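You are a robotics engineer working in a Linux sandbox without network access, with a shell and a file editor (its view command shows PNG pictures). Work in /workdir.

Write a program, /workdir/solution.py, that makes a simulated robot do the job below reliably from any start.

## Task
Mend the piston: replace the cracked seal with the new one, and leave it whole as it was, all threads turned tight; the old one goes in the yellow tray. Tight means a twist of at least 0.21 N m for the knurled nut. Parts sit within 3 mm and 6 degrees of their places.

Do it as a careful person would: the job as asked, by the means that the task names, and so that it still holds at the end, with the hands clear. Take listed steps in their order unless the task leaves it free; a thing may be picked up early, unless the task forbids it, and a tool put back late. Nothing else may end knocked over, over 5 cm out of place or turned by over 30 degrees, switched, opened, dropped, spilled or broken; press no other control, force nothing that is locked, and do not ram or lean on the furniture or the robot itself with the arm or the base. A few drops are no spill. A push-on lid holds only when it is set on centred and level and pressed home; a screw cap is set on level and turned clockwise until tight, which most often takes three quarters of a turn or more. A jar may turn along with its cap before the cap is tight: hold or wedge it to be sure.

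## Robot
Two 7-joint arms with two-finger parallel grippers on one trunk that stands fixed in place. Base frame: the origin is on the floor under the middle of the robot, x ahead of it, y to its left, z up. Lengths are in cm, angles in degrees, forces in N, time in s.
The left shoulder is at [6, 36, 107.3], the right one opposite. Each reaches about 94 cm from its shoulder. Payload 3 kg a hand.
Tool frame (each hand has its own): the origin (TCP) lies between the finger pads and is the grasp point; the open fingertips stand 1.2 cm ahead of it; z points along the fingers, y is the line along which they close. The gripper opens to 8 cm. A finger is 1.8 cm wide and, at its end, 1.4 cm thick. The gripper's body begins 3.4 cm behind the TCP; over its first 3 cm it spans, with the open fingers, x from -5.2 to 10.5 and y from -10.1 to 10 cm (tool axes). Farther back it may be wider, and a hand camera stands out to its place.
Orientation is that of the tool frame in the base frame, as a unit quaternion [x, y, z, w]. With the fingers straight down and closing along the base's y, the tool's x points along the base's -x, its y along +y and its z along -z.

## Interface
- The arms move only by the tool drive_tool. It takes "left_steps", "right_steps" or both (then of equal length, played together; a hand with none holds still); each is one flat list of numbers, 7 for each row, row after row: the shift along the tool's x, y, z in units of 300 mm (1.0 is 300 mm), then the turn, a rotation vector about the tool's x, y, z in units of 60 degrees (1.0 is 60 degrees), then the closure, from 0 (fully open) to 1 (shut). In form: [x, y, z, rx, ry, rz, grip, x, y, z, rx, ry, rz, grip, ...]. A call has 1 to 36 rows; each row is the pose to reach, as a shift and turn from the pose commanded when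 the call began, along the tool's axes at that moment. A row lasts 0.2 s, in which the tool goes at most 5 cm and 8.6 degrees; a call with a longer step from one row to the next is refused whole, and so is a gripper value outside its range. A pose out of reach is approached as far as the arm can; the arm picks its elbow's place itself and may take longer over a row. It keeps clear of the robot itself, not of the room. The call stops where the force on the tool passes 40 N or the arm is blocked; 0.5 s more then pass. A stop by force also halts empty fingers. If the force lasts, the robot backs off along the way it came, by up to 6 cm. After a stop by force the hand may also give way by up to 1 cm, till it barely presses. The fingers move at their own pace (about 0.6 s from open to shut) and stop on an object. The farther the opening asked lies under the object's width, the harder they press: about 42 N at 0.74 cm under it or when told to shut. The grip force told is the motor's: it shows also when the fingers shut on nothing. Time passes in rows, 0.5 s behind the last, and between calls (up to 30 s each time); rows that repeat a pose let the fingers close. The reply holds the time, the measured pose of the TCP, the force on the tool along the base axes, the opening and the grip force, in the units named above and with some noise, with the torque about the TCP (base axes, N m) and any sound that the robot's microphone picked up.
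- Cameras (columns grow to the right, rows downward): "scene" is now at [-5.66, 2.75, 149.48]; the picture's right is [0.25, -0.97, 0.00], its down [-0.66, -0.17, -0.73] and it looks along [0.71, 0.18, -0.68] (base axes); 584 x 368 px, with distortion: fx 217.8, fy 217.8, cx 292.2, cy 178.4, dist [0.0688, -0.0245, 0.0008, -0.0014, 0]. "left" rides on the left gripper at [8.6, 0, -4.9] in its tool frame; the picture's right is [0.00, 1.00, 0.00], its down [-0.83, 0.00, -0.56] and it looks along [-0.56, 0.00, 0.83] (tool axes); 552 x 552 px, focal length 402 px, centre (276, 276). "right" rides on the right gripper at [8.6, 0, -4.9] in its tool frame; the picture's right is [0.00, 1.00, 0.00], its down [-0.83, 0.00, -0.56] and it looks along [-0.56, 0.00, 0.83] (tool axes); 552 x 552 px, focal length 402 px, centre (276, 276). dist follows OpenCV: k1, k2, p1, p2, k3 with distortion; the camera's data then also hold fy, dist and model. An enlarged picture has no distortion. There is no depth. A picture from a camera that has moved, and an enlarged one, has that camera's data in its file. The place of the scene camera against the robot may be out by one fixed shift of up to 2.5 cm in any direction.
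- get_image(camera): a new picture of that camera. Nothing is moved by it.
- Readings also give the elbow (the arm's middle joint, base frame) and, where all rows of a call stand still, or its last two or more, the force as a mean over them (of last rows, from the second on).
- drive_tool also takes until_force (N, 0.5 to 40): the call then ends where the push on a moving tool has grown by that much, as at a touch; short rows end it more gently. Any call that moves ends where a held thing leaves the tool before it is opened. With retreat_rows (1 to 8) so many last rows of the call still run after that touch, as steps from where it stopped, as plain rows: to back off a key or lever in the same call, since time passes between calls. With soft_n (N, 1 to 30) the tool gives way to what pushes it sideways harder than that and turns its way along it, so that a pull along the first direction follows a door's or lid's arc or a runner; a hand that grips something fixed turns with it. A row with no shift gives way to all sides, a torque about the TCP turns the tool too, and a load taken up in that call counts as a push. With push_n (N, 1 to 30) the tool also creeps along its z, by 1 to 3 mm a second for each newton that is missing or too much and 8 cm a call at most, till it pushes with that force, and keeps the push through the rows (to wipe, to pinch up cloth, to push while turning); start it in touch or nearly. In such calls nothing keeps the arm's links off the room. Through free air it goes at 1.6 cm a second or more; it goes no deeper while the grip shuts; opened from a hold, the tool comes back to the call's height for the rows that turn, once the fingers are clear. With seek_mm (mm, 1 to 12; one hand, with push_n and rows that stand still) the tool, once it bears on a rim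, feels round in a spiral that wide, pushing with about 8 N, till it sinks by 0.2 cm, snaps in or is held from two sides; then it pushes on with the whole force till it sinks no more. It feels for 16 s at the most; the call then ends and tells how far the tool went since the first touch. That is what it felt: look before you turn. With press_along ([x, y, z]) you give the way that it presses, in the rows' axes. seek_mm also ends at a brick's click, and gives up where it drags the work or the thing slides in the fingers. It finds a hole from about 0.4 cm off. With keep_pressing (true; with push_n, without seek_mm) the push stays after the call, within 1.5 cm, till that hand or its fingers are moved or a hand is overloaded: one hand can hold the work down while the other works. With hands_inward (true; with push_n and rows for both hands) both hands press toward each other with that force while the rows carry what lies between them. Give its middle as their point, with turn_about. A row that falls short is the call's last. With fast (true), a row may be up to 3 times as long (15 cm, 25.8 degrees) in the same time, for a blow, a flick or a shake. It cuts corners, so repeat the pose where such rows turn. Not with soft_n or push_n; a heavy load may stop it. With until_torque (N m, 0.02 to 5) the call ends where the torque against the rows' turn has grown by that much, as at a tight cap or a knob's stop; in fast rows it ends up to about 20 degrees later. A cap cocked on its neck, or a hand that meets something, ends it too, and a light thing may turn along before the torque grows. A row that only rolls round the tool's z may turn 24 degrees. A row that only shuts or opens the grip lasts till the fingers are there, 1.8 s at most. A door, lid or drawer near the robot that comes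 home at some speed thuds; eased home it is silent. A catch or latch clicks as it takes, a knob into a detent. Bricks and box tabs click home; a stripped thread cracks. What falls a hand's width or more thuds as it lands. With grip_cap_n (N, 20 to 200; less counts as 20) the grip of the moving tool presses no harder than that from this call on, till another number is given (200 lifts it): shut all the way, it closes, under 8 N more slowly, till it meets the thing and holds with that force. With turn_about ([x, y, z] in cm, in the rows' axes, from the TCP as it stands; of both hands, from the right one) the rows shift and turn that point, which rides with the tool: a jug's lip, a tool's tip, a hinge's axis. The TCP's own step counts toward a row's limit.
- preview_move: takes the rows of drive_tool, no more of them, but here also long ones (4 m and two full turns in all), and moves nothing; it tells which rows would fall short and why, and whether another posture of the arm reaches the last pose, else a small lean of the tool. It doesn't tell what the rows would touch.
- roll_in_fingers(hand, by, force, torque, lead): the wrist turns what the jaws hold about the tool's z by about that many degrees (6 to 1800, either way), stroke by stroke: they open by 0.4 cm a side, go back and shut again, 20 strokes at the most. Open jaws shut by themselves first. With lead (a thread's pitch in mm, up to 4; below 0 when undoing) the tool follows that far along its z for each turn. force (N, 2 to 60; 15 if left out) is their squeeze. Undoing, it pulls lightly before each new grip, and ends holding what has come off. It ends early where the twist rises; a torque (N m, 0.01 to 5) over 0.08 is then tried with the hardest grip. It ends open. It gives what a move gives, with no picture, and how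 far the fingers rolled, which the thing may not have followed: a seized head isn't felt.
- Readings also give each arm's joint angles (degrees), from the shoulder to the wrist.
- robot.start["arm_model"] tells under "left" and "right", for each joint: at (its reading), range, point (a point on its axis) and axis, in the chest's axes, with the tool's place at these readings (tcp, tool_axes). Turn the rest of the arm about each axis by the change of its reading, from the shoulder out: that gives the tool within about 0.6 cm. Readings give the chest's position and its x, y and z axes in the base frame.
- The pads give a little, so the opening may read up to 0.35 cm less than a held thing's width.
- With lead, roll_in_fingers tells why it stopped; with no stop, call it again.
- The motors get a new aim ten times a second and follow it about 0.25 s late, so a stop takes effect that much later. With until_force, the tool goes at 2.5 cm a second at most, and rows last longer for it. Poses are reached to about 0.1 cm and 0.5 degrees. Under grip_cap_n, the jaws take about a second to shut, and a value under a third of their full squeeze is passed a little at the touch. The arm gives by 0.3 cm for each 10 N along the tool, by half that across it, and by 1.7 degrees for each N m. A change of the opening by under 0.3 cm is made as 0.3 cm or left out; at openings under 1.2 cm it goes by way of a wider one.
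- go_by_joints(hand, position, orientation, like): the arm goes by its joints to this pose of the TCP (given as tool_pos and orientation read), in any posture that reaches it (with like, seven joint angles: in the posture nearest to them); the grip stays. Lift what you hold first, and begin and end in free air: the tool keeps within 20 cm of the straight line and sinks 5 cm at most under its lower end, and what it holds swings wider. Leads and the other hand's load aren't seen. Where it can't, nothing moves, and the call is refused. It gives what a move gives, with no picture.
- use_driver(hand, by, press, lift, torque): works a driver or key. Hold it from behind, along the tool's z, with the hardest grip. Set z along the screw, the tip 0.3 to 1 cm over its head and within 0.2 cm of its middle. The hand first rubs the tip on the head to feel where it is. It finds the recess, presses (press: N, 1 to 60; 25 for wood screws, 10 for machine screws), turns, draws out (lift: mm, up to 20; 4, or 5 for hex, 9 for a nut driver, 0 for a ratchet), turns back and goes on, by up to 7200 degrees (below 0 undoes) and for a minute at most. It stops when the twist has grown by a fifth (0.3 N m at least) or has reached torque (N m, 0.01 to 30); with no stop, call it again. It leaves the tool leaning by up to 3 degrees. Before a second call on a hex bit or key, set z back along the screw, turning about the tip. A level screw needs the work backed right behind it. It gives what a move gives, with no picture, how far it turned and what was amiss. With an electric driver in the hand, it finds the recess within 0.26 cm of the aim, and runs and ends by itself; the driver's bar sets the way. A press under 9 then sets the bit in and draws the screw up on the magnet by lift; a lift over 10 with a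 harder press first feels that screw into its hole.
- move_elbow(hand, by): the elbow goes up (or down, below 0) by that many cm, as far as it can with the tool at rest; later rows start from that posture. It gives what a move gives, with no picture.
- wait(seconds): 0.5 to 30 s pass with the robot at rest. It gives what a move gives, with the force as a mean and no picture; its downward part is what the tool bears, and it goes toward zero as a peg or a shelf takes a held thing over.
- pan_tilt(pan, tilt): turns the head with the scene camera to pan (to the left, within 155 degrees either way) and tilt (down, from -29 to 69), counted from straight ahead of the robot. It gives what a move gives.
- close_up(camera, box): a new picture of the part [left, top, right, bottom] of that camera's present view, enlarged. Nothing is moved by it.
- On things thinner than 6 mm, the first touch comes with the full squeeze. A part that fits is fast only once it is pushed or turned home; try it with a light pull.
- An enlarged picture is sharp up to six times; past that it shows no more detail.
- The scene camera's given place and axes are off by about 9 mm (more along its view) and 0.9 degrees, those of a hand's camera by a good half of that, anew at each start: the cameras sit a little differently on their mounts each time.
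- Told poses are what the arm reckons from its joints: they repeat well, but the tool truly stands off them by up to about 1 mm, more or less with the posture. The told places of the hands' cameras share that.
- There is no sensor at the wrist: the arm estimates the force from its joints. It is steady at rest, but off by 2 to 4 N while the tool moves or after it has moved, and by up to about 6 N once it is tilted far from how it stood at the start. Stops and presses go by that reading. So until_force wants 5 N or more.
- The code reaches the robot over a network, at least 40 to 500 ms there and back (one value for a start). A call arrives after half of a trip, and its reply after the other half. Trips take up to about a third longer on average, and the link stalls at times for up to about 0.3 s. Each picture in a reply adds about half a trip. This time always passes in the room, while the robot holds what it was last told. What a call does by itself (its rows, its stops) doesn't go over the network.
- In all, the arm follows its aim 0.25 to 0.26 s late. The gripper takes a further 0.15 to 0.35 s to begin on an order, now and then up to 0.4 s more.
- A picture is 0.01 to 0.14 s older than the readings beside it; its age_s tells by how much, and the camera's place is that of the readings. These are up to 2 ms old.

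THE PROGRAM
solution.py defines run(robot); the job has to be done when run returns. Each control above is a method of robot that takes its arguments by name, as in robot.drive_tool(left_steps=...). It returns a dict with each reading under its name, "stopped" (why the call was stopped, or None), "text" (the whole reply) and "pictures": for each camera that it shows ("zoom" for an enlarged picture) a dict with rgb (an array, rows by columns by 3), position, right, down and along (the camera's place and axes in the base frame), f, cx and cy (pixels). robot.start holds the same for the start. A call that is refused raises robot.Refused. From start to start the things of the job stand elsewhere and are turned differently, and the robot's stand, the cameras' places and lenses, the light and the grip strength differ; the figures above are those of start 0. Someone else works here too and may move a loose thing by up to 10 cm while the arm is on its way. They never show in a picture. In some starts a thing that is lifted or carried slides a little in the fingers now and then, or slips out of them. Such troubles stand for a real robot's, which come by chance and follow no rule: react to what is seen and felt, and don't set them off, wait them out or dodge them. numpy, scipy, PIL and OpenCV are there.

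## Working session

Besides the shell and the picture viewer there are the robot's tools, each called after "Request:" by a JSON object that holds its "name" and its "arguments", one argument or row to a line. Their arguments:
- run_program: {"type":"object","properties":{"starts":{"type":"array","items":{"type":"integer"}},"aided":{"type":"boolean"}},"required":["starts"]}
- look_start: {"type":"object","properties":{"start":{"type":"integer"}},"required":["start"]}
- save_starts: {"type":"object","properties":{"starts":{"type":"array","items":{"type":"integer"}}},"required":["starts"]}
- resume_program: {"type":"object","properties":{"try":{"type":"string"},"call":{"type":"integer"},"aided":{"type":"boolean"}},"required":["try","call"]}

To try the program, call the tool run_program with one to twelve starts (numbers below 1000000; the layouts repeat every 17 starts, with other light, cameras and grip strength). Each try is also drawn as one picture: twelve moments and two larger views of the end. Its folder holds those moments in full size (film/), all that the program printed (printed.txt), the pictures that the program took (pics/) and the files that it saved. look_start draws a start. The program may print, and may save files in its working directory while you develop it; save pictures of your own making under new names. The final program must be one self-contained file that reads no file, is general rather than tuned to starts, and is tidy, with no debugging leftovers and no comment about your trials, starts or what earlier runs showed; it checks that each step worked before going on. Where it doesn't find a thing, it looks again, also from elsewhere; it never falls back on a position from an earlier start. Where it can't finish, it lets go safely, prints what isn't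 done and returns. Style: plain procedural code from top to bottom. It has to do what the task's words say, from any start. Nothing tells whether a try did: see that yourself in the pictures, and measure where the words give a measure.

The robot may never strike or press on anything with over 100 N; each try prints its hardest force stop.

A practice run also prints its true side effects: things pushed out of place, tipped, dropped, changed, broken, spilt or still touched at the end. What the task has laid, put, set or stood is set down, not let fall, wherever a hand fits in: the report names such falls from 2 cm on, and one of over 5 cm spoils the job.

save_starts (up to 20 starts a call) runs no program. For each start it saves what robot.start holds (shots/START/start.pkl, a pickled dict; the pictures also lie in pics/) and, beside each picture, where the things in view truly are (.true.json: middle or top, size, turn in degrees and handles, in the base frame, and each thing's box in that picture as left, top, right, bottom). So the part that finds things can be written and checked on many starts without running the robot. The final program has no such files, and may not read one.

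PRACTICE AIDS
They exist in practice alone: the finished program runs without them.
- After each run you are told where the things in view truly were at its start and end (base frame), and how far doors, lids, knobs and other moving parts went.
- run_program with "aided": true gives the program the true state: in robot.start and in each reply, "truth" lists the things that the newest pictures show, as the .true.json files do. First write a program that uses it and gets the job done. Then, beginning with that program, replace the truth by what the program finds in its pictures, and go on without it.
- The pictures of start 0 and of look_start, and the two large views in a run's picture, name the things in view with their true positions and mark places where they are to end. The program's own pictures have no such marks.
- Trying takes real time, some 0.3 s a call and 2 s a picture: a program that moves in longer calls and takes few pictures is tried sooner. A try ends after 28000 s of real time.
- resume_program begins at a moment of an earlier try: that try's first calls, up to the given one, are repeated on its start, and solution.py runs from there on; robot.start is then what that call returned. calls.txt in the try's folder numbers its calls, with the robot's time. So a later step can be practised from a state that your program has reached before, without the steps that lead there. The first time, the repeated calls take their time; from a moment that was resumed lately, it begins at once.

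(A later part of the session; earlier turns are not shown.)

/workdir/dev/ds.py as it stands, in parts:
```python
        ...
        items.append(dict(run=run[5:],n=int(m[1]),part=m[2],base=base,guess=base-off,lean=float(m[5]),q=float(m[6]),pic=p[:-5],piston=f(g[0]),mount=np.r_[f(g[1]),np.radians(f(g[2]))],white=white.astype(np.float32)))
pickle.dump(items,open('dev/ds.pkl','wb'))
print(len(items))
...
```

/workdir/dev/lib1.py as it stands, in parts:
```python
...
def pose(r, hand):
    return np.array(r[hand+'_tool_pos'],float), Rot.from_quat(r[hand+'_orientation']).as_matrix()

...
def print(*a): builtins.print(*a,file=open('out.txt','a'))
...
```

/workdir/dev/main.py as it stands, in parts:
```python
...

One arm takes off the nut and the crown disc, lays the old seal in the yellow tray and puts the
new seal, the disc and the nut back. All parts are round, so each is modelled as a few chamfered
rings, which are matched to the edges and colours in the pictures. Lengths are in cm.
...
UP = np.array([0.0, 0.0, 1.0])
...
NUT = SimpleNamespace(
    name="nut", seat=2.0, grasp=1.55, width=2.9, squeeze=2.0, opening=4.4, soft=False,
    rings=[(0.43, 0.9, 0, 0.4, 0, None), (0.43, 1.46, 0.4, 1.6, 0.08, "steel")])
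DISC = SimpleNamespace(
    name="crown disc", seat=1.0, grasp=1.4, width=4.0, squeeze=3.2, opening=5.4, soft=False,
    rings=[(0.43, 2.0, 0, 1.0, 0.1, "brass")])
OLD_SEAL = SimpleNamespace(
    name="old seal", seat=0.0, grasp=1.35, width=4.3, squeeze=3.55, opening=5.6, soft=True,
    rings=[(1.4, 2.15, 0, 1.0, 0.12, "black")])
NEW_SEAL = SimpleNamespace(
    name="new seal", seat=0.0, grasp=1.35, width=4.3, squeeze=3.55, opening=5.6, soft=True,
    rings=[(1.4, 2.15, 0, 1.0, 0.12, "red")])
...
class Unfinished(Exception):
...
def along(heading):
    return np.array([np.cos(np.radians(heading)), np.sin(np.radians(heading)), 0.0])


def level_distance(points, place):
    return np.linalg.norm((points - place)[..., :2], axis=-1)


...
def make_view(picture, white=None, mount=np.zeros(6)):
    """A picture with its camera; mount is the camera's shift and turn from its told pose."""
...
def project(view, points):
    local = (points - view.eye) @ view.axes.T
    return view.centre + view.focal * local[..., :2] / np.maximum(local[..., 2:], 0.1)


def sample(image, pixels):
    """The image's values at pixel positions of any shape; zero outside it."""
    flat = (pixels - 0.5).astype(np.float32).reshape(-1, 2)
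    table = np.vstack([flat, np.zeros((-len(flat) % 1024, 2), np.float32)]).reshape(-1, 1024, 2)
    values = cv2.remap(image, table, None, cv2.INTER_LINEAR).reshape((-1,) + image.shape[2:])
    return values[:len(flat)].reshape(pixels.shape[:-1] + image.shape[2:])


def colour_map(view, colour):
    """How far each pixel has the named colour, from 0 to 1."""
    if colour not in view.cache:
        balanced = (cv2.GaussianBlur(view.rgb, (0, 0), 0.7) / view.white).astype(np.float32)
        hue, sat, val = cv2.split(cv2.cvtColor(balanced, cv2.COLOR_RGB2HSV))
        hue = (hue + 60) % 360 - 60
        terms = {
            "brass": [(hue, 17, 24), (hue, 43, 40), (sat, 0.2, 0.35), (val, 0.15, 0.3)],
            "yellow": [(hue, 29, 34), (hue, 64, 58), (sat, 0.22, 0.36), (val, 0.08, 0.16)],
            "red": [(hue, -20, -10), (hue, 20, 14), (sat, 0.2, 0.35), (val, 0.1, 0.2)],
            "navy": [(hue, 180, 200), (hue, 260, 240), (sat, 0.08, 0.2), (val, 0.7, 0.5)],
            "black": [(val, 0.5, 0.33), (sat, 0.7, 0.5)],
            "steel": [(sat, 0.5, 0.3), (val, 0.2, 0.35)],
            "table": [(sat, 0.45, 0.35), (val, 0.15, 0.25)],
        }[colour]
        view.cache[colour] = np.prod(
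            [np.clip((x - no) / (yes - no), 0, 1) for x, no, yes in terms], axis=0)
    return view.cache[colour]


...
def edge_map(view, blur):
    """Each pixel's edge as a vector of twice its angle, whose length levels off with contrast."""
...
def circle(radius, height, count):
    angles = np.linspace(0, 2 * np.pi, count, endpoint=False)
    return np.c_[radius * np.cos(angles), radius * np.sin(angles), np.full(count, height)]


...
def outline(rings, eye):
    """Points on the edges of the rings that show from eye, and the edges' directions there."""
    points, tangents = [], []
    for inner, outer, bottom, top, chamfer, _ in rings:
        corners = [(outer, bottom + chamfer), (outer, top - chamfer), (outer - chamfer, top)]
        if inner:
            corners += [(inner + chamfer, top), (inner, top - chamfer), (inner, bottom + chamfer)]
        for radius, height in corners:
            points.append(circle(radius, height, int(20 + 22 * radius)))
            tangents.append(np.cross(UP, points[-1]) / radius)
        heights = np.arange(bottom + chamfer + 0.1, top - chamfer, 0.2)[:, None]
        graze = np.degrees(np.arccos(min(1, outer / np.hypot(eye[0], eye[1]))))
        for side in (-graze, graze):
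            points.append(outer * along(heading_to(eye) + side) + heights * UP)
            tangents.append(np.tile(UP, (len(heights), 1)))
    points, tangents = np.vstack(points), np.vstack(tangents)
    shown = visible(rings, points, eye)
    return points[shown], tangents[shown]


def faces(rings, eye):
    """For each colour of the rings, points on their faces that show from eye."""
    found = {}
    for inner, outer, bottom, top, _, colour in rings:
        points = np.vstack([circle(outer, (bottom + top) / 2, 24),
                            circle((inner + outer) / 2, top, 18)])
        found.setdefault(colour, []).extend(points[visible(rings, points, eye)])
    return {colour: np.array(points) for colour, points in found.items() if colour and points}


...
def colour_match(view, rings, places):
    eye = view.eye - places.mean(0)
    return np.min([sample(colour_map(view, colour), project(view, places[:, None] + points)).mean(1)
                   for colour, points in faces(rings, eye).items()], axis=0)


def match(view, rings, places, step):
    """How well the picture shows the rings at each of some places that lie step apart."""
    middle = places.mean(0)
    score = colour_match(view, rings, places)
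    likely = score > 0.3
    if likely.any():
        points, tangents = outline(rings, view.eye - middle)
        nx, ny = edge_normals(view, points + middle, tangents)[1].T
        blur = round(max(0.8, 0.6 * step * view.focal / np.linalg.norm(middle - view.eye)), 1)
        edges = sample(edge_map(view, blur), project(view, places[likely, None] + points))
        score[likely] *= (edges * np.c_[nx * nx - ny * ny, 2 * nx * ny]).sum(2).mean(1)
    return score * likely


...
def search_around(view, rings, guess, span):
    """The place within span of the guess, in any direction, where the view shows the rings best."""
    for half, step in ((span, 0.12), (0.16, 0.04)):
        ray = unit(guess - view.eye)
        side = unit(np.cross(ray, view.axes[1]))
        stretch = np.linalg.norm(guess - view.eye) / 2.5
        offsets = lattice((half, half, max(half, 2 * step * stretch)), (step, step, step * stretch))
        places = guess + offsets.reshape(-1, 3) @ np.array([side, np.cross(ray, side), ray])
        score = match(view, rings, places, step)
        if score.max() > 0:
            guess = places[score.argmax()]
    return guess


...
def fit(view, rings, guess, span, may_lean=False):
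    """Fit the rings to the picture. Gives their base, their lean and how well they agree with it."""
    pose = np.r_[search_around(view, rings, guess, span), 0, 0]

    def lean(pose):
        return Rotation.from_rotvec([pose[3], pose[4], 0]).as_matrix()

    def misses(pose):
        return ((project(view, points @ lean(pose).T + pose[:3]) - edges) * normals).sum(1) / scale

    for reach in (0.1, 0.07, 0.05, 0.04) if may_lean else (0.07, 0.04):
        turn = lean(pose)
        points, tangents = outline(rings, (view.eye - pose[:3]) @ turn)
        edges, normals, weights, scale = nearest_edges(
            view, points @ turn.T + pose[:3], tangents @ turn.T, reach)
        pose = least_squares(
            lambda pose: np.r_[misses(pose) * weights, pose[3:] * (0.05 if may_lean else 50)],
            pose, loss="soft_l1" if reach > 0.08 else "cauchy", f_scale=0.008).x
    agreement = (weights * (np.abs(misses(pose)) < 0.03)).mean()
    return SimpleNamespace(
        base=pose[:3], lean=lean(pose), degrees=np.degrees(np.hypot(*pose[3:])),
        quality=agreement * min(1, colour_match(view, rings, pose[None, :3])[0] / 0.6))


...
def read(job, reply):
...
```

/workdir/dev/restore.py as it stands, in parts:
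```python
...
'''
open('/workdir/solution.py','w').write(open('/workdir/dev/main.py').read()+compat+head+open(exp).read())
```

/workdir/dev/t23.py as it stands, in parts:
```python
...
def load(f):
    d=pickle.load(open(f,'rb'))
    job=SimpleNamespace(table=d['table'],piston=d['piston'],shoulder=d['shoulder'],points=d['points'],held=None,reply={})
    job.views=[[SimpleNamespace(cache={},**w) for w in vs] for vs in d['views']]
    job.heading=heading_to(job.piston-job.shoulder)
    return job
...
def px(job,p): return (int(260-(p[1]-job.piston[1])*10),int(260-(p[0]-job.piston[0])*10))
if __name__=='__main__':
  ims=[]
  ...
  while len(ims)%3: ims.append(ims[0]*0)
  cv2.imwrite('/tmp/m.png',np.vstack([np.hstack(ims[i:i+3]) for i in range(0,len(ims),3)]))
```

```bash
cd /workdir && python - <<'EOF'
s=open('dev/main.py').read()
def rep(a,b,n=1):
    global s
    assert s.count(a)==n,(s.count(a),a)
    s=s.replace(a,b)

rep('''def colour_map(view, colour):''','''def share_in_picture(view, pixels):
    """The share of each set of pixels that lies in the picture; a small share counts as 0.7."""
    inside = ((pixels > 1) & (pixels < np.array(view.rgb.shape[1::-1]) - 1)).all(-1)
    return np.maximum(inside.mean(-1), 0.7)


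def turned(view, lean):
    """The same view, in the axes of a part that leans."""
    return SimpleNamespace(**{**vars(view), "eye": view.eye @ lean, "axes": view.axes @ lean})


def colour_map(view, colour):''')

rep('''        corners = [(outer, bottom + chamfer), (outer, top - chamfer), (outer - chamfer, top)]
        if inner:
            corners += [(inner + chamfer, top), (inner, top - chamfer), (inner, bottom + chamfer)]
''','''        near, far, step = (top, bottom, chamfer) if eye[2] > bottom else (bottom, top, -chamfer)
        corners = [(outer, far + step), (outer, near - step), (outer - chamfer, near)]
        if inner:
            corners += [(inner + chamfer, near), (inner, near - step), (inner, far + step)]
''')
rep('''circle((inner + outer) / 2, top, 18)])''','''circle((inner + outer) / 2, top if eye[2] > bottom else bottom, 18)])''')
rep('''    eye = view.eye - places.mean(0)
    return np.min([sample(colour_map(view, colour), project(view, places[:, None] + points)).mean(1)
                   for colour, points in faces(rings, eye).items()], axis=0)
''','''    scores = []
    for colour, points in faces(rings, view.eye - places.mean(0)).items():
        pixels = project(view, places[:, None] + points)
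        scores.append(sample(colour_map(view, colour), pixels).mean(1) / share_in_picture(view, pixels))
    return np.min(scores, axis=0)
''')
rep('''        edges = sample(edge_map(view, blur), project(view, places[likely, None] + points))
        score[likely] *= (edges * np.c_[nx * nx - ny * ny, 2 * nx * ny]).sum(2).mean(1)
''','''        pixels = project(view, places[likely, None] + points)
        agreement = sample(edge_map(view, blur), pixels) * np.c_[nx * nx - ny * ny, 2 * nx * ny]
        score[likely] *= agreement.sum(2).mean(1) / share_in_picture(view, pixels[:, ::4])
''')
rep('''    """The place within span of the guess, in any direction, where the view shows the rings best."""''',
'''    """The place within span of the guess where the view shows the rings best, and its score."""''')
rep('''            guess = places[score.argmax()]
    return guess
''','''            guess = places[score.argmax()]
    return guess, score.max()
''')
rep('''    pose = np.r_[search_around(view, rings, guess, span), 0, 0]''','''    pose = np.r_[search_around(view, rings, guess, span)[0], 0, 0]''')
rep('''    agreement = (weights * (np.abs(misses(pose)) < 0.03)).mean()
    return SimpleNamespace(
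        base=pose[:3], lean=lean(pose), degrees=np.degrees(np.hypot(*pose[3:])),
        quality=agreement * min(1, colour_match(view, rings, pose[None, :3])[0] / 0.6))
''','''    agreement = (weights * (np.abs(misses(pose)) < 0.03)).mean() / share_in_picture(view, edges)
    return SimpleNamespace(
        base=pose[:3], lean=lean(pose),
        quality=agreement * min(1, colour_match(view, rings, pose[None, :3])[0] / 0.6))


def leans(angles, spacing):
    """Turns that lean a part by each of the angles, toward sides that lie about spacing apart."""
    found = []
    for angle in angles:
        count = max(1, round(360 / spacing * np.sin(np.radians(angle))))
        found += [Rotation.from_rotvec(angle * along(side), degrees=True).as_matrix()
                  for side in np.arange(count) * 360 / count]
    return found


def fit_part(view, part, middle, span):
    """Fit a part whose middle is within span of a guess: upright if it can, else at any lean."""
    def posed(lean):
        return turned(view, lean), part.rings, middle @ lean - part.middle * UP, span

    def attempt(lean):
        found = fit(*posed(lean), may_lean=True)
        base, lean = lean @ found.base, lean @ found.lean
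        return SimpleNamespace(base=base, middle=base + part.middle * lean[:, 2], axis=lean[:, 2],
                               lean=lean,  #DBG
                               degrees=np.degrees(np.arccos(np.clip(lean[2, 2], -1, 1))),
                               quality=found.quality)

    fits = [attempt(lean) for lean in leans(range(0, part.most_lean + 1, 180), 90)]
    if max(found.quality for found in fits) < 0.48:
        others = leans(range(15, part.most_lean - 14 if part is NUT else 91, 15), 20)
        fits += map(attempt, sorted(others, key=lambda lean: -search_around(*posed(lean))[1])[:4])
    return max(fits, key=lambda found: found.quality)
''')
rep('''name="nut", seat=2.0,''','''name="nut", middle=1.0, most_lean=180, seat=2.0,''')
for n in ("crown disc","old seal","new seal"): rep('''name="%s", seat='''%n,'''name="%s", middle=0.5, most_lean=90, seat='''%n)
open('dev/main.py','w').write(s)
EOF
cat > dev/t30.py <<'EOF'
import sys, pickle, json, time
sys.path.insert(0,'dev')
import main
from main import *
from PIL import Image
np.set_printoptions(precision=2,suppress=True,linewidth=200)
P={p.name:p for p in (NUT,DISC,OLD_SEAL,NEW_SEAL)}
items=pickle.load(open('dev/ds.pkl','rb'))
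def view_of(i):
    j=json.load(open(i['pic']+'.json')); j['rgb']=np.array(Image.open(i['pic']+'.png').convert('RGB'))
    return make_view(j,i['white'],i['mount'])
def draw(view,rings,f,tag):
    im=view.rgb[:,:,::-1].copy(); pts,_=outline(rings,(view.eye-f.base)@f.lean)
    for u,v in project(view,pts@f.lean.T+f.base)-0.5: cv2.circle(im,(int(np.clip(u,-99,999)*16),int(np.clip(v,-99,999)*16)),20,(0,255,0),-1,cv2.LINE_AA,4)
    for k,t in enumerate(tag.split('\n')): cv2.putText(im,t,(4,30+32*k),0,1.0,(0,255,255),2)
    return im
def sheet(ims,out,cols=5,size=320):
    ims=[cv2.resize(i,(size,size),interpolation=cv2.INTER_AREA) for i in ims]
    while len(ims)%cols: ims.append(ims[0]*0)
    cv2.imwrite(out,np.vstack([np.hstack(ims[i:i+cols]) for i in range(0,len(ims),cols)]))
def span_of(i):
    d=level_distance(i['guess'],i['piston'])
    return 1.5 if d>3 else 1.2 if abs(i['guess'][2]-i['piston'][2]-P[i['part']].seat-0.5)<0.02 else 0.8
if __name__=='__main__':
    ims=[]
    for a in sys.argv[1:]:
        run,ns=a.split(':')
        for i in items:
            if i['run']==run and str(i['n']) in ns.split(','):
                v=view_of(i); p=P[i['part']]; t=time.time()
                f=fit_part(v,p,i['guess']+p.middle*UP,span_of(i))
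                print(run,i['n'],i['part'],'old',i['base'],i['lean'],i['q'],'new',f.base,'%.1f %.3f'%(f.degrees,f.quality),'t %.1f'%(time.time()-t))
                ims.append(draw(v,p.rings,f,'%s:%d %s\n%.0f deg q%.2f'%(run[9:],i['n'],p.name,f.degrees,f.quality)))
    sheet(ims,'/tmp/m.png')
EOF
python dev/t30.py 022_start125:10,18,22,30,31,32,36,37,42,44; python - <<'EOF'
import pickle,collections
items=pickle.load(open('/workdir/dev/ds.pkl','rb'))
d=collections.defaultdict(list)
for i in items:
    if i['q']<0.48 or i['lean']>5: d[i['run']].append('%d%s%.2f'%(i['n'],i['part'][:2],i['q']))
for k,v in d.items(): print(k,len(v),' '.join(v[:30]))
EOF
```

```text
022_start125 10 nut old [75.3  23.72 83.61] 0.254 0.691 new [75.3  23.72 83.6 ] 0.3 0.691 t 0.4
022_start125 18 new seal old [75.51 23.73 81.92] 1.825 0.0 new [75.53 23.72 81.97] 3.2 0.000 t 0.8
022_start125 22 new seal old [75.3  23.72 83.6 ] 0.31 0.397 new [75.3  23.72 83.59] 0.3 0.469 t 3.3
022_start125 30 nut old [75.63 23.68 86.47] 2.071 0.339 new [75.63 23.68 86.46] 2.1 0.471 t 5.6
022_start125 31 nut old [75.44 23.67 84.27] 1.805 0.386 new [75.45 23.67 84.26] 1.8 0.518 t 0.3
022_start125 32 nut old [75.34 23.64 84.27] 1.434 0.399 new [75.33 23.64 84.27] 1.4 0.570 t 0.3
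022_start125 36 nut old [75.38 23.76 83.94] 1.451 0.375 new [75.38 23.68 83.97] 1.5 0.591 t 0.3
022_start125 37 nut old [75.3  23.9  83.81] 2.26 0.31 new [75.33 23.64 83.89] 1.3 0.539 t 0.3
022_start125 42 nut old [75.29 23.99 83.94] 1.936 0.324 new [75.33 23.67 84.07] 1.5 0.549 t 0.4
022_start125 44 nut old [75.35 23.97 86.57] 1.835 0.341 new [75.29 23.75 86.66] 1.6 0.575 t 0.3
015_start14 2 13cr0.42 19cr0.42
015_start16 18 19ne0.44 25cr0.19 26cr0.23 35nu0.42 36nu0.42 37nu0.44 38nu0.44 40nu0.45 41nu0.45 42nu0.45 43nu0.42 44nu0.44 45nu0.41 46nu0.43 47nu0.39 48nu0.44 49nu0.39 50nu0.37
015_start35 2 13cr0.47 24nu0.10
015_start53 3 11nu0.42 16ne0.00 27nu0.46
019_start105 2 19cr0.44 20cr0.00
019_start107 2 13cr0.43 19cr0.44
019_start109 5 11nu0.42 13cr0.45 19ne0.00 20ne0.00 25cr0.45
019_start110 3 11nu0.45 13cr0.41 15ol0.37
019_start112 1 13cr0.42
019_start113 1 11nu0.48
022_start117 12 11nu0.21 12nu0.18 13nu0.19 15cr0.31 16cr0.26 20ne0.48 22cr0.23 23cr0.24 24cr0.30 25cr0.24 26cr0.30 27cr0.28
022_start118 4 13cr0.29 14cr0.30 16ol0.29 17ol0.31
022_start119 5 12nu0.30 13nu0.28 15cr0.33 16cr0.35 17cr0.35
022_start120 4 16cr0.25 17cr0.25 19ol0.33 20ol0.32
022_start121 13 12nu0.18 13nu0.25 15cr0.32 16cr0.34 17cr0.34 18cr0.29 24cr0.32 25cr0.31 26cr0.27 27cr0.35 28cr0.37 29cr0.32 30cr0.32
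022_start122 5 11nu0.15 12nu0.19 14cr0.41 15cr0.40 16cr0.36
022_start123 4 11nu0.17 12nu0.19 15cr0.27 16cr0.27
022_start124 15 14cr0.30 15cr0.30 19ne0.00 20ne0.00 25cr0.31 26cr0.38 27cr0.36 28cr0.36 29cr0.42 30cr0.36 31cr0.35 32cr0.37 33cr0.35 34cr0.36 35cr0.37
022_start125 41 18ne0.00 19ne0.00 22ne0.40 30nu0.34 31nu0.39 32nu0.40 33nu0.37 34nu0.41 35nu0.42 36nu0.38 37nu0.31 39nu0.39 40nu0.40 41nu0.40 42nu0.32 44nu0.34 45nu0.35 46nu0.35 47nu0.37 48nu0.40 49nu0.41 50nu0.39 51nu0.40 52nu0.39 53nu0.39 54nu0.39 55nu0.37 56nu0.28 58nu0.44 59nu0.41
022_start126 6 11nu0.15 12nu0.13 14cr0.31 15cr0.37 16cr0.39 17cr0.39
022_start127 5 13cr0.41 15ol0.36 16ol0.41 18ne0.00 22cr0.43
022_start128 7 11nu0.25 12nu0.13 14cr0.31 15cr0.35 16cr0.33 17cr0.29 18cr0.34
```

View /tmp/m.png

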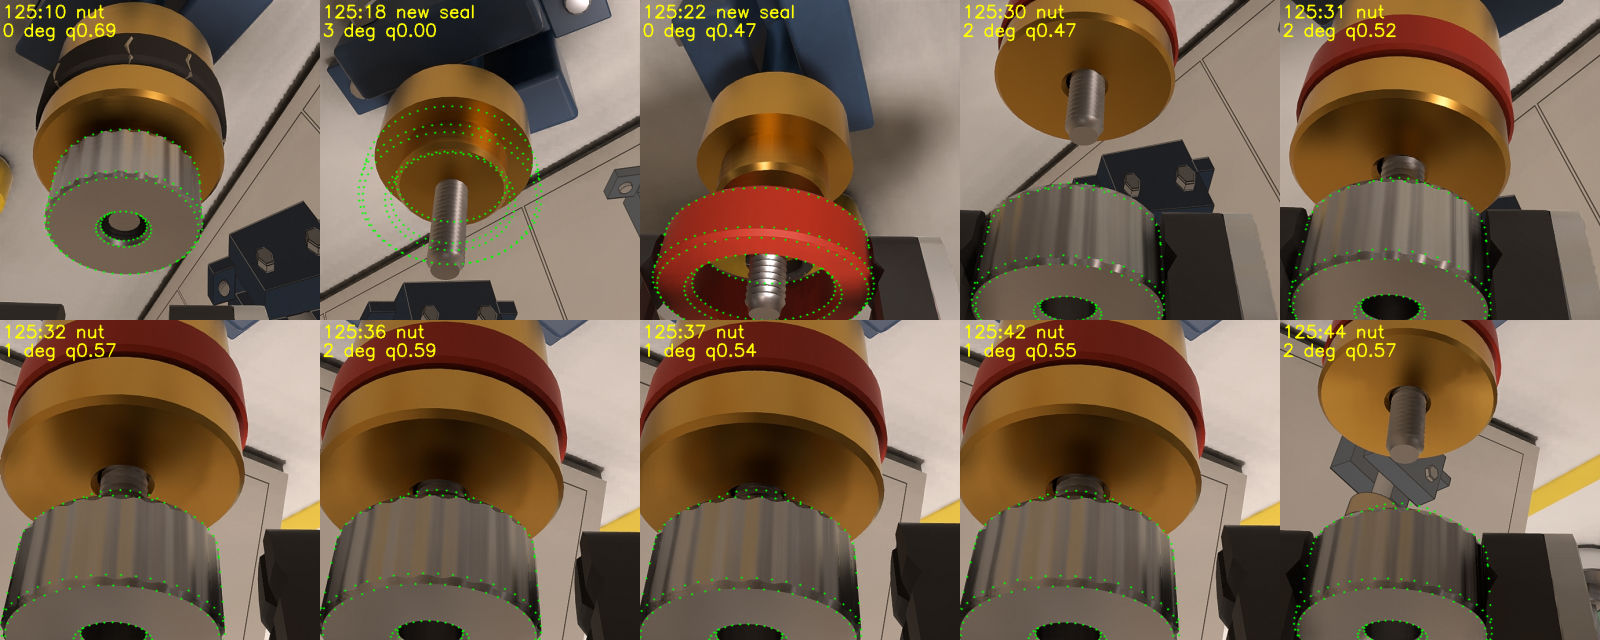

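```bash
cd /workdir && python dev/t30.py 022_start124:14,15,25,26,27,29 022_start121:12,13,15,17,27,28 022_start118:13,16,17 022_start120:19,20 022_start119:12,16 022_start117:11
```

```text
022_start124 14 crown disc old [ 69.48 -21.36  82.32] 0.629 0.305 new [ 68.83 -20.6   82.78] 74.4 0.375 t 2.1
022_start124 15 crown disc old [ 69.64 -21.84  82.34] 0.498 0.303 new [ 69.64 -21.84  82.34] 0.5 0.305 t 2.3
022_start124 25 crown disc old [59.47  2.48 71.41] 1.595 0.306 new [59.18  2.43 71.91] 10.9 0.355 t 4.9
022_start124 26 crown disc old [59.21  2.9  71.51] 1.027 0.383 new [59.22  2.9  71.49] 0.9 0.394 t 5.2
022_start124 27 crown disc old [59.77  3.46 71.82] 1.333 0.363 new [59.08  2.91 73.25] 15.6 0.461 t 7.7
022_start124 29 crown disc old [59.02  2.82 73.1 ] 3.537 0.417 new [58.95  2.79 73.04] 13.3 0.441 t 6.7
022_start121 12 nut old [75.38 24.61 83.06] 2.794 0.184 new [75.18 24.4  85.41] 42.3 0.276 t 8.3
022_start121 13 nut old [75.43 24.83 85.21] 0.936 0.253 new [77.02 23.02 84.48] 29.0 0.337 t 7.9
022_start121 15 crown disc old [74.92 24.08 82.32] 0.27 0.322 new [74.92 24.07 82.32] 0.3 0.323 t 2.1
022_start121 17 crown disc old [74.73 23.69 82.29] 0.359 0.335 new [74.75 23.66 82.16] 12.2 0.363 t 2.3
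022_start121 27 crown disc old [50.62 32.92 71.4 ] 1.516 0.351 new [50.63 32.93 71.4 ] 1.5 0.352 t 4.6
022_start121 28 crown disc old [50.7  32.89 73.05] 1.191 0.372 new [50.8  33.02 73.16] 2.0 0.408 t 7.0
022_start118 13 crown disc old [67.83 30.97 82.29] 0.065 0.293 new [67.4  31.69 82.78] 45.1 0.331 t 2.3
022_start118 16 old seal old [68.99 30.7  82.15] 1.871 0.29 new [68.76 30.74 82.16] 30.0 0.400 t 4.3
022_start118 17 old seal old [68.88 30.7  81.55] 1.675 0.308 new [68.69 30.75 82.14] 27.4 0.398 t 4.2
022_start120 19 old seal old [ 71.37 -26.36  80.81] 2.715 0.33 new [ 70.45 -26.66  82.14] 19.1 0.440 t 4.4
022_start120 20 old seal old [ 70.86 -26.43  81.34] 0.792 0.319 new [ 70.44 -26.69  82.23] 21.9 0.588 t 4.5
022_start119 12 nut old [67.53 31.06 85.73] 1.695 0.299 new [66.96 30.51 85.65] 45.2 0.390 t 8.0
022_start119 16 crown disc old [67.68 30.82 82.39] 0.48 0.355 new [67.67 30.82 82.4 ] 0.5 0.354 t 2.6
022_start117 11 nut old [74.   13.53 76.77] 2.72 0.213 new [73.49 14.04 77.64] 152.5 0.291 t 12.0
```

View /tmp/m.png

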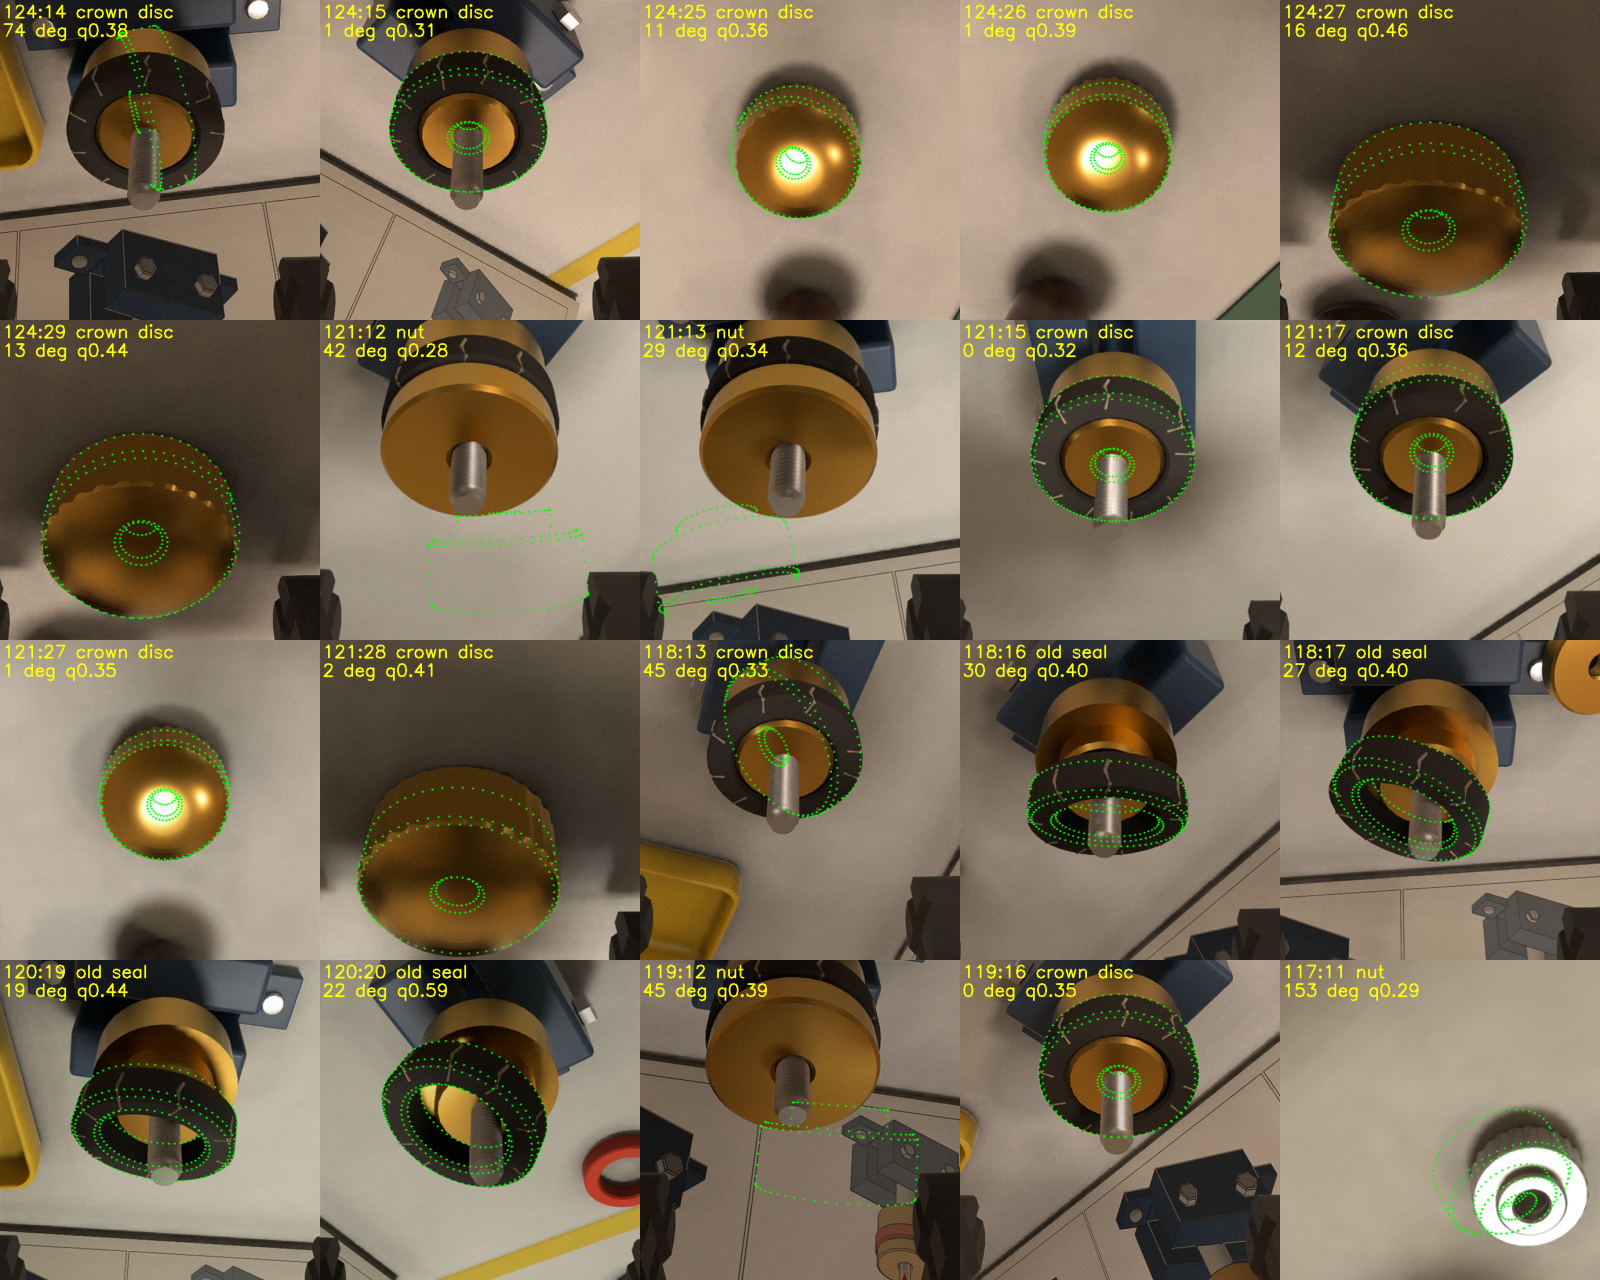

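```bash
cd /workdir && python dev/t30.py 015_start14:13,19 015_start35:13,24 015_start53:11,27 019_start105:19 019_start107:13 019_start109:11,13 019_start110:11,13,15 019_start113:11 022_start127:13,15,16 015_start16:25,26 022_start117:20
```

```text
015_start14 13 crown disc old [72.28 33.58 74.33] 0.678 0.42 new [72.28 33.57 74.33] 0.7 0.420 t 1.5
015_start14 19 crown disc old [72.25 33.55 74.31] 0.63 0.422 new [72.25 33.55 74.31] 0.6 0.421 t 1.4
015_start35 13 crown disc old [ 60.78 -31.72  74.31] 0.373 0.475 new [ 60.79 -31.72  74.32] 0.4 0.475 t 1.7
015_start35 24 nut old [ 59.58 -23.13  73.28] 1.077 0.095 new [ 60.34 -21.26  72.89] 59.1 0.149 t 14.5
015_start53 11 nut old [79.13 11.89 73.83] 0.683 0.425 new [79.34 12.69 73.56] 24.8 0.502 t 12.2
015_start53 27 nut old [79.09 11.77 74.23] 1.543 0.458 new [79.09 11.77 74.23] 1.5 0.464 t 11.5
019_start105 19 crown disc old [ 57.94 -10.86  74.32] 0.648 0.439 new [ 57.94 -10.87  74.32] 0.7 0.437 t 1.6
019_start107 13 crown disc old [ 58.   -28.87  74.31] 0.277 0.429 new [ 58.   -28.88  74.31] 0.3 0.430 t 1.7
019_start109 11 nut old [67.3  18.32 73.88] 1.161 0.424 new [67.11 17.99 74.32] 8.2 0.461 t 11.3
019_start109 13 crown disc old [71.69 39.11 74.3 ] 0.241 0.452 new [71.7  39.11 74.3 ] 0.2 0.452 t 1.7
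019_start110 11 nut old [ 64.22 -30.49  73.87] 1.374 0.448 new [ 63.99 -30.88  74.41] 8.4 0.479 t 11.5
019_start110 13 crown disc old [ 59.66 -23.01  74.29] 0.631 0.414 new [ 59.67 -23.01  74.29] 0.6 0.415 t 1.5
019_start110 15 old seal old [ 70.18 -21.06  81.59] 1.627 0.366 new [ 69.97 -21.34  82.28] 19.5 0.585 t 4.5
019_start113 11 nut old [ 59.3  -15.32  74.23] 1.51 0.479 new [ 59.29 -15.31  74.22] 1.5 0.466 t 10.9
022_start127 13 crown disc old [ 59.59 -22.77  74.35] 0.816 0.407 new [ 59.59 -22.77  74.35] 0.8 0.407 t 1.7
022_start127 15 old seal old [ 70.95 -20.53  80.7 ] 2.106 0.357 new [ 70.22 -21.18  82.16] 75.7 0.421 t 4.2
022_start127 16 old seal old [ 69.98 -21.1   82.22] 1.743 0.412 new [ 70.04 -21.27  82.31] 17.4 0.519 t 4.2
015_start16 25 crown disc old [67.73 31.02 82.26] 0.181 0.194 new [67.45 30.41 85.07] 89.0 0.340 t 1.9
015_start16 26 crown disc old [67.71 30.55 82.24] 0.219 0.235 new [67.96 31.81 85.04] 90.2 0.338 t 1.9
022_start117 20 new seal old [75.3  23.58 83.37] 0.147 0.478 new [75.3  23.58 83.36] 0.1 0.483 t 0.1
```

View /tmp/m.png

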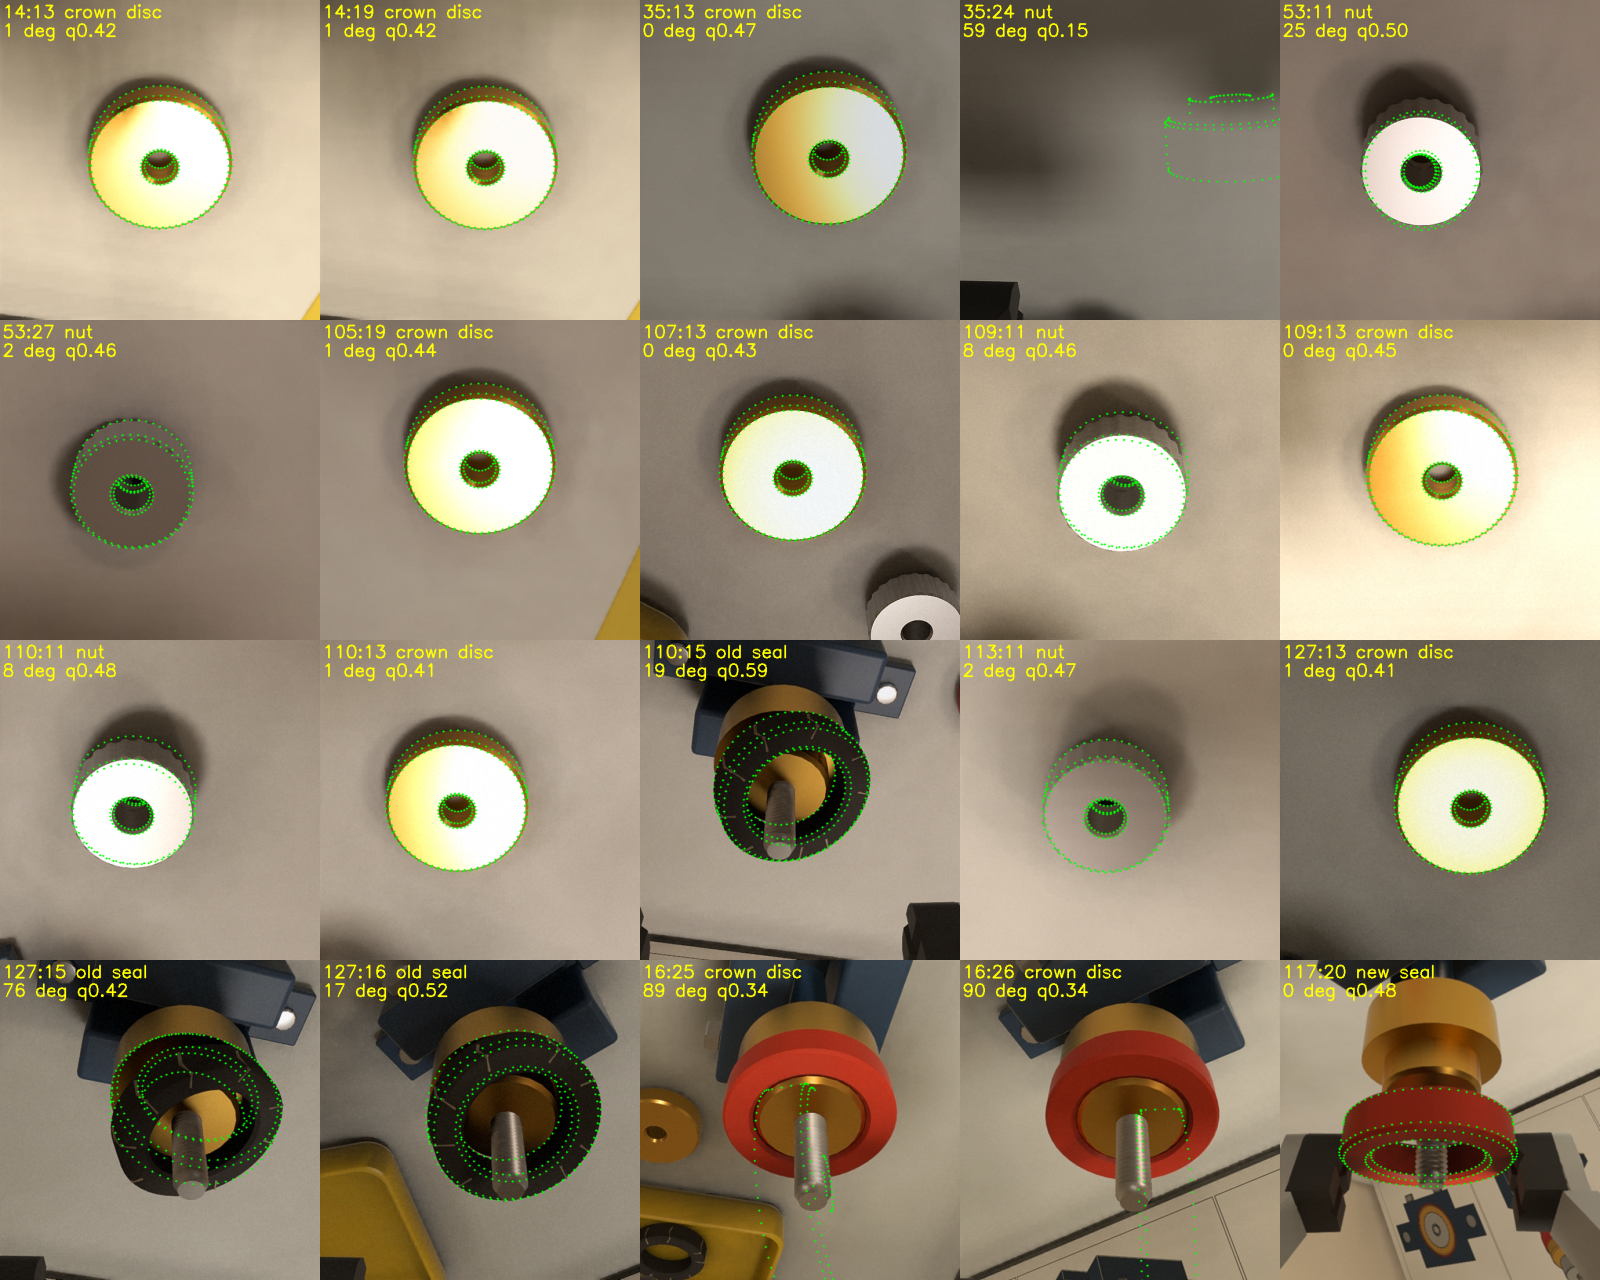

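```bash
cd /workdir && grep -h "DROP" runs/022_start1{17,18,19,20,21,24,27,28}/out.txt | cut -c1-150; for s in 121 124; do echo == $s; grep -E "find|survey|pick|==|DROP" runs/022_start$s/out.txt | cut -c1-170 | tail -22; cat runs/022_start$s/printed.txt | cut -c1-200; done
```

```text
 168.9 DROP nut from [  0.03 -10.56   4.54] to [-2.21 -8.34  0.82] 119.0 tilt 180
 207.7 DROP crown disc from [-19.48  -1.32  22.44] to [-71.61   7.36 -73.48] 19.0 tilt 0
 168.0 DROP nut from [-10.47  -1.55   4.59] to [-10.57  -1.48   0.85] -102.0 tilt 0
 197.3 DROP crown disc from [-7.56  7.45  6.54] to [-4.87  4.32  1.05] 176.0 tilt 163
 238.0 DROP old seal from [-0.03 -0.03  6.61] to [0.63 0.02 8.75] -4.0 tilt 22
 204.2 DROP nut from [0.01 0.02 6.61] to [-0.01 -0.02 11.04] -11.0 tilt 0
 244.8 DROP nut from [-0.06  0.03  6.68] to [-23.01  -1.02   1.34] 35.0 tilt 90
 275.8 DROP crown disc from [-3.69 -1.68 12.4 ] to [-26.21 -17.82 -73.56] -131.0 tilt 0
 166.4 DROP nut from [0.02 0.06 6.63] to [ 0.01  0.05 11.14] -72.0 tilt 0
 202.7 DROP nut from [0.01 0.02 6.62] to [ 0.01  0.05 11.14] 130.0 tilt 0
 271.4 DROP nut from [-10.43  -1.57   4.64] to [-10.29  -1.45   0.84] -137.0 tilt 0
 292.5 DROP crown disc from [-0.07 -0.    5.64] to [0.01 0.05 9.14] -90.0 tilt 0
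 316.4 DROP crown disc from [-19.71   7.43  22.32] to [-24.29   9.45 -73.46] -96.0 tilt 0
 384.4 DROP old seal from [ 0.02 -0.    6.57] to [ 0.61 -0.15  8.74] -94.0 tilt 22
 165.8 DROP nut from [ 0.01 -0.    6.67] to [ 0.04  0.05 11.09] -15.0 tilt 0
 224.9 DROP nut from [-12.    -1.48   6.66] to [-12.36  -1.55   0.79] 84.0 tilt 0
 262.7 DROP crown disc from [-16.05  -6.72  25.36] to [-17.56  10.35 -73.51] -48.0 tilt 180
 268.5 DROP crown disc from [-2.69 -1.16 15.97] to [-17.56  10.35 -73.51] -48.0 tilt 180
 339.8 DROP old seal from [0.02 0.02 4.7 ] to [ 0.04  0.05 11.89] -56.0 tilt 1
 210.3 DROP crown disc from [-0.02  0.01  5.7 ] to [-0.03 -0.04  9.11] -90.0 tilt 0
 231.5 DROP crown disc from [-3.79  1.2  12.42] to [-33.53   6.56 -73.49] 92.0 tilt 0
 348.7 DROP new seal from [-0.05  0.06  6.63] to [-5.83  5.66  0.51] 65.0 tilt 0
 208.3 DROP crown disc from [-10.48  -1.41   4.19] to [-10.53  -1.41   0.38] -122.0 tilt 0
 355.8 DROP new seal from [0.05 0.06 4.27] to [-0.03 -0.11  7.98] -176.0 tilt 0
 198.0 DROP nut from [-10.51   0.05   6.58] to [-10.64   0.01   0.75] -113.0 tilt 0
 225.7 DROP crown disc from [-3.72 -1.43 12.42] to [-14.64  -6.99   0.45] -50.0 tilt 0
 232.6 DROP crown disc from [-12.78  -4.92  18.08] to [-14.64  -6.99   0.45] -50.0 tilt 0
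== 121
 496.1 survey [72.26 33.19 81.61] 1877 399 
 496.1 find crown disc [50.51 31.4  74.01] 0.293 
 513.9 survey [78.25 14.11 81.61] 1233 116 
 513.9 find crown disc [50.51 31.9  74.01] 0.393 
 513.9 pick crown disc [50.51 31.9  74.01] room 2.109 (65, 9)
 540.6 survey [75.26 23.65 81.61] 1715 244 
 540.6 find crown disc [67.51 34.65 74.01] 0.229 
 560.3 survey [72.26 33.19 81.61] 1960 444 
 560.3 find crown disc [50.51 31.4  74.01] 0.285 
 578.7 survey [78.25 14.11 81.61] 1149 85 
 578.7 find crown disc [50.51 31.9  74.01] 0.398 
 578.7 pick crown disc [50.51 31.9  74.01] room 1.806 (75, 0)
 618.5 survey [75.26 23.65 81.61] 1684 268 
 618.5 find crown disc [50.51 31.9  74.01] 0.415 
 618.5 pick crown disc [50.51 31.9  74.01] room 2.113 (55, 9)
 643.1 survey [75.26 23.65 81.61] 1782 271 
 643.1 find crown disc [67.51 34.65 74.01] 0.186 
 661.6 survey [72.26 33.19 81.61] 1945 393 
 661.6 find crown disc [50.51 31.4  74.01] 0.284 
 679.2 survey [78.25 14.11 81.61] 1194 115 
 679.2 find crown disc [50.51 31.9  74.01] 0.395 
 679.2 pick crown disc [50.51 31.9  74.01] room 1.806 (65, 0)
Stopped: the crown disc could not be seated. Not done: refit the crown disc; refit and tighten the nut.
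== 124
 380.0 find new seal [ 64.28 -15.71  73.99] 0.79 
 380.0 pick new seal [ 64.28 -15.71  73.99] room 1.885 (-63, 17)
 423.1 == refit the crown disc
 423.1 find crown disc [58.28  1.79 73.99] 0.439 
 423.1 pick crown disc [58.28  1.79 73.99] room 1.872 (3, 9)
 448.6 survey [ 70.03 -21.46  81.59] 2381 602 
 448.6 find crown disc [ 70.78 -32.46  73.99] 0.192 
 468.8 survey [ 72.96 -11.9   81.59] 2286 731 
 468.8 find crown disc [58.28  2.29 73.99] 0.396 
 468.8 pick crown disc [58.28  2.29 73.99] room 1.803 (24, 9)
 508.1 survey [ 70.03 -21.46  81.59] 2311 551 
 508.1 find crown disc [58.28  1.79 73.99] 0.436 
 508.1 pick crown disc [58.28  1.79 73.99] room 1.791 (23, 0)
 550.5 survey [ 70.03 -21.46  81.59] 2525 568 
 550.5 find crown disc [58.28  1.79 73.99] 0.419 
 550.5 pick crown disc [58.28  1.79 73.99] room 1.801 (13, 9)
 587.8 survey [ 70.03 -21.46  81.59] 2420 547 
 587.8 find crown disc [58.28  1.79 73.99] 0.435 
 587.8 pick crown disc [58.28  1.79 73.99] room 1.753 (13, 9)
 627.3 survey [ 70.03 -21.46  81.59] 2518 548 
 627.3 find crown disc [58.28  1.79 73.99] 0.427 
 627.3 pick crown disc [58.28  1.79 73.99] room 1.842 (3, 9)
Stopped: the crown disc could not be seated. Not done: refit the crown disc; refit and tighten the nut.
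```

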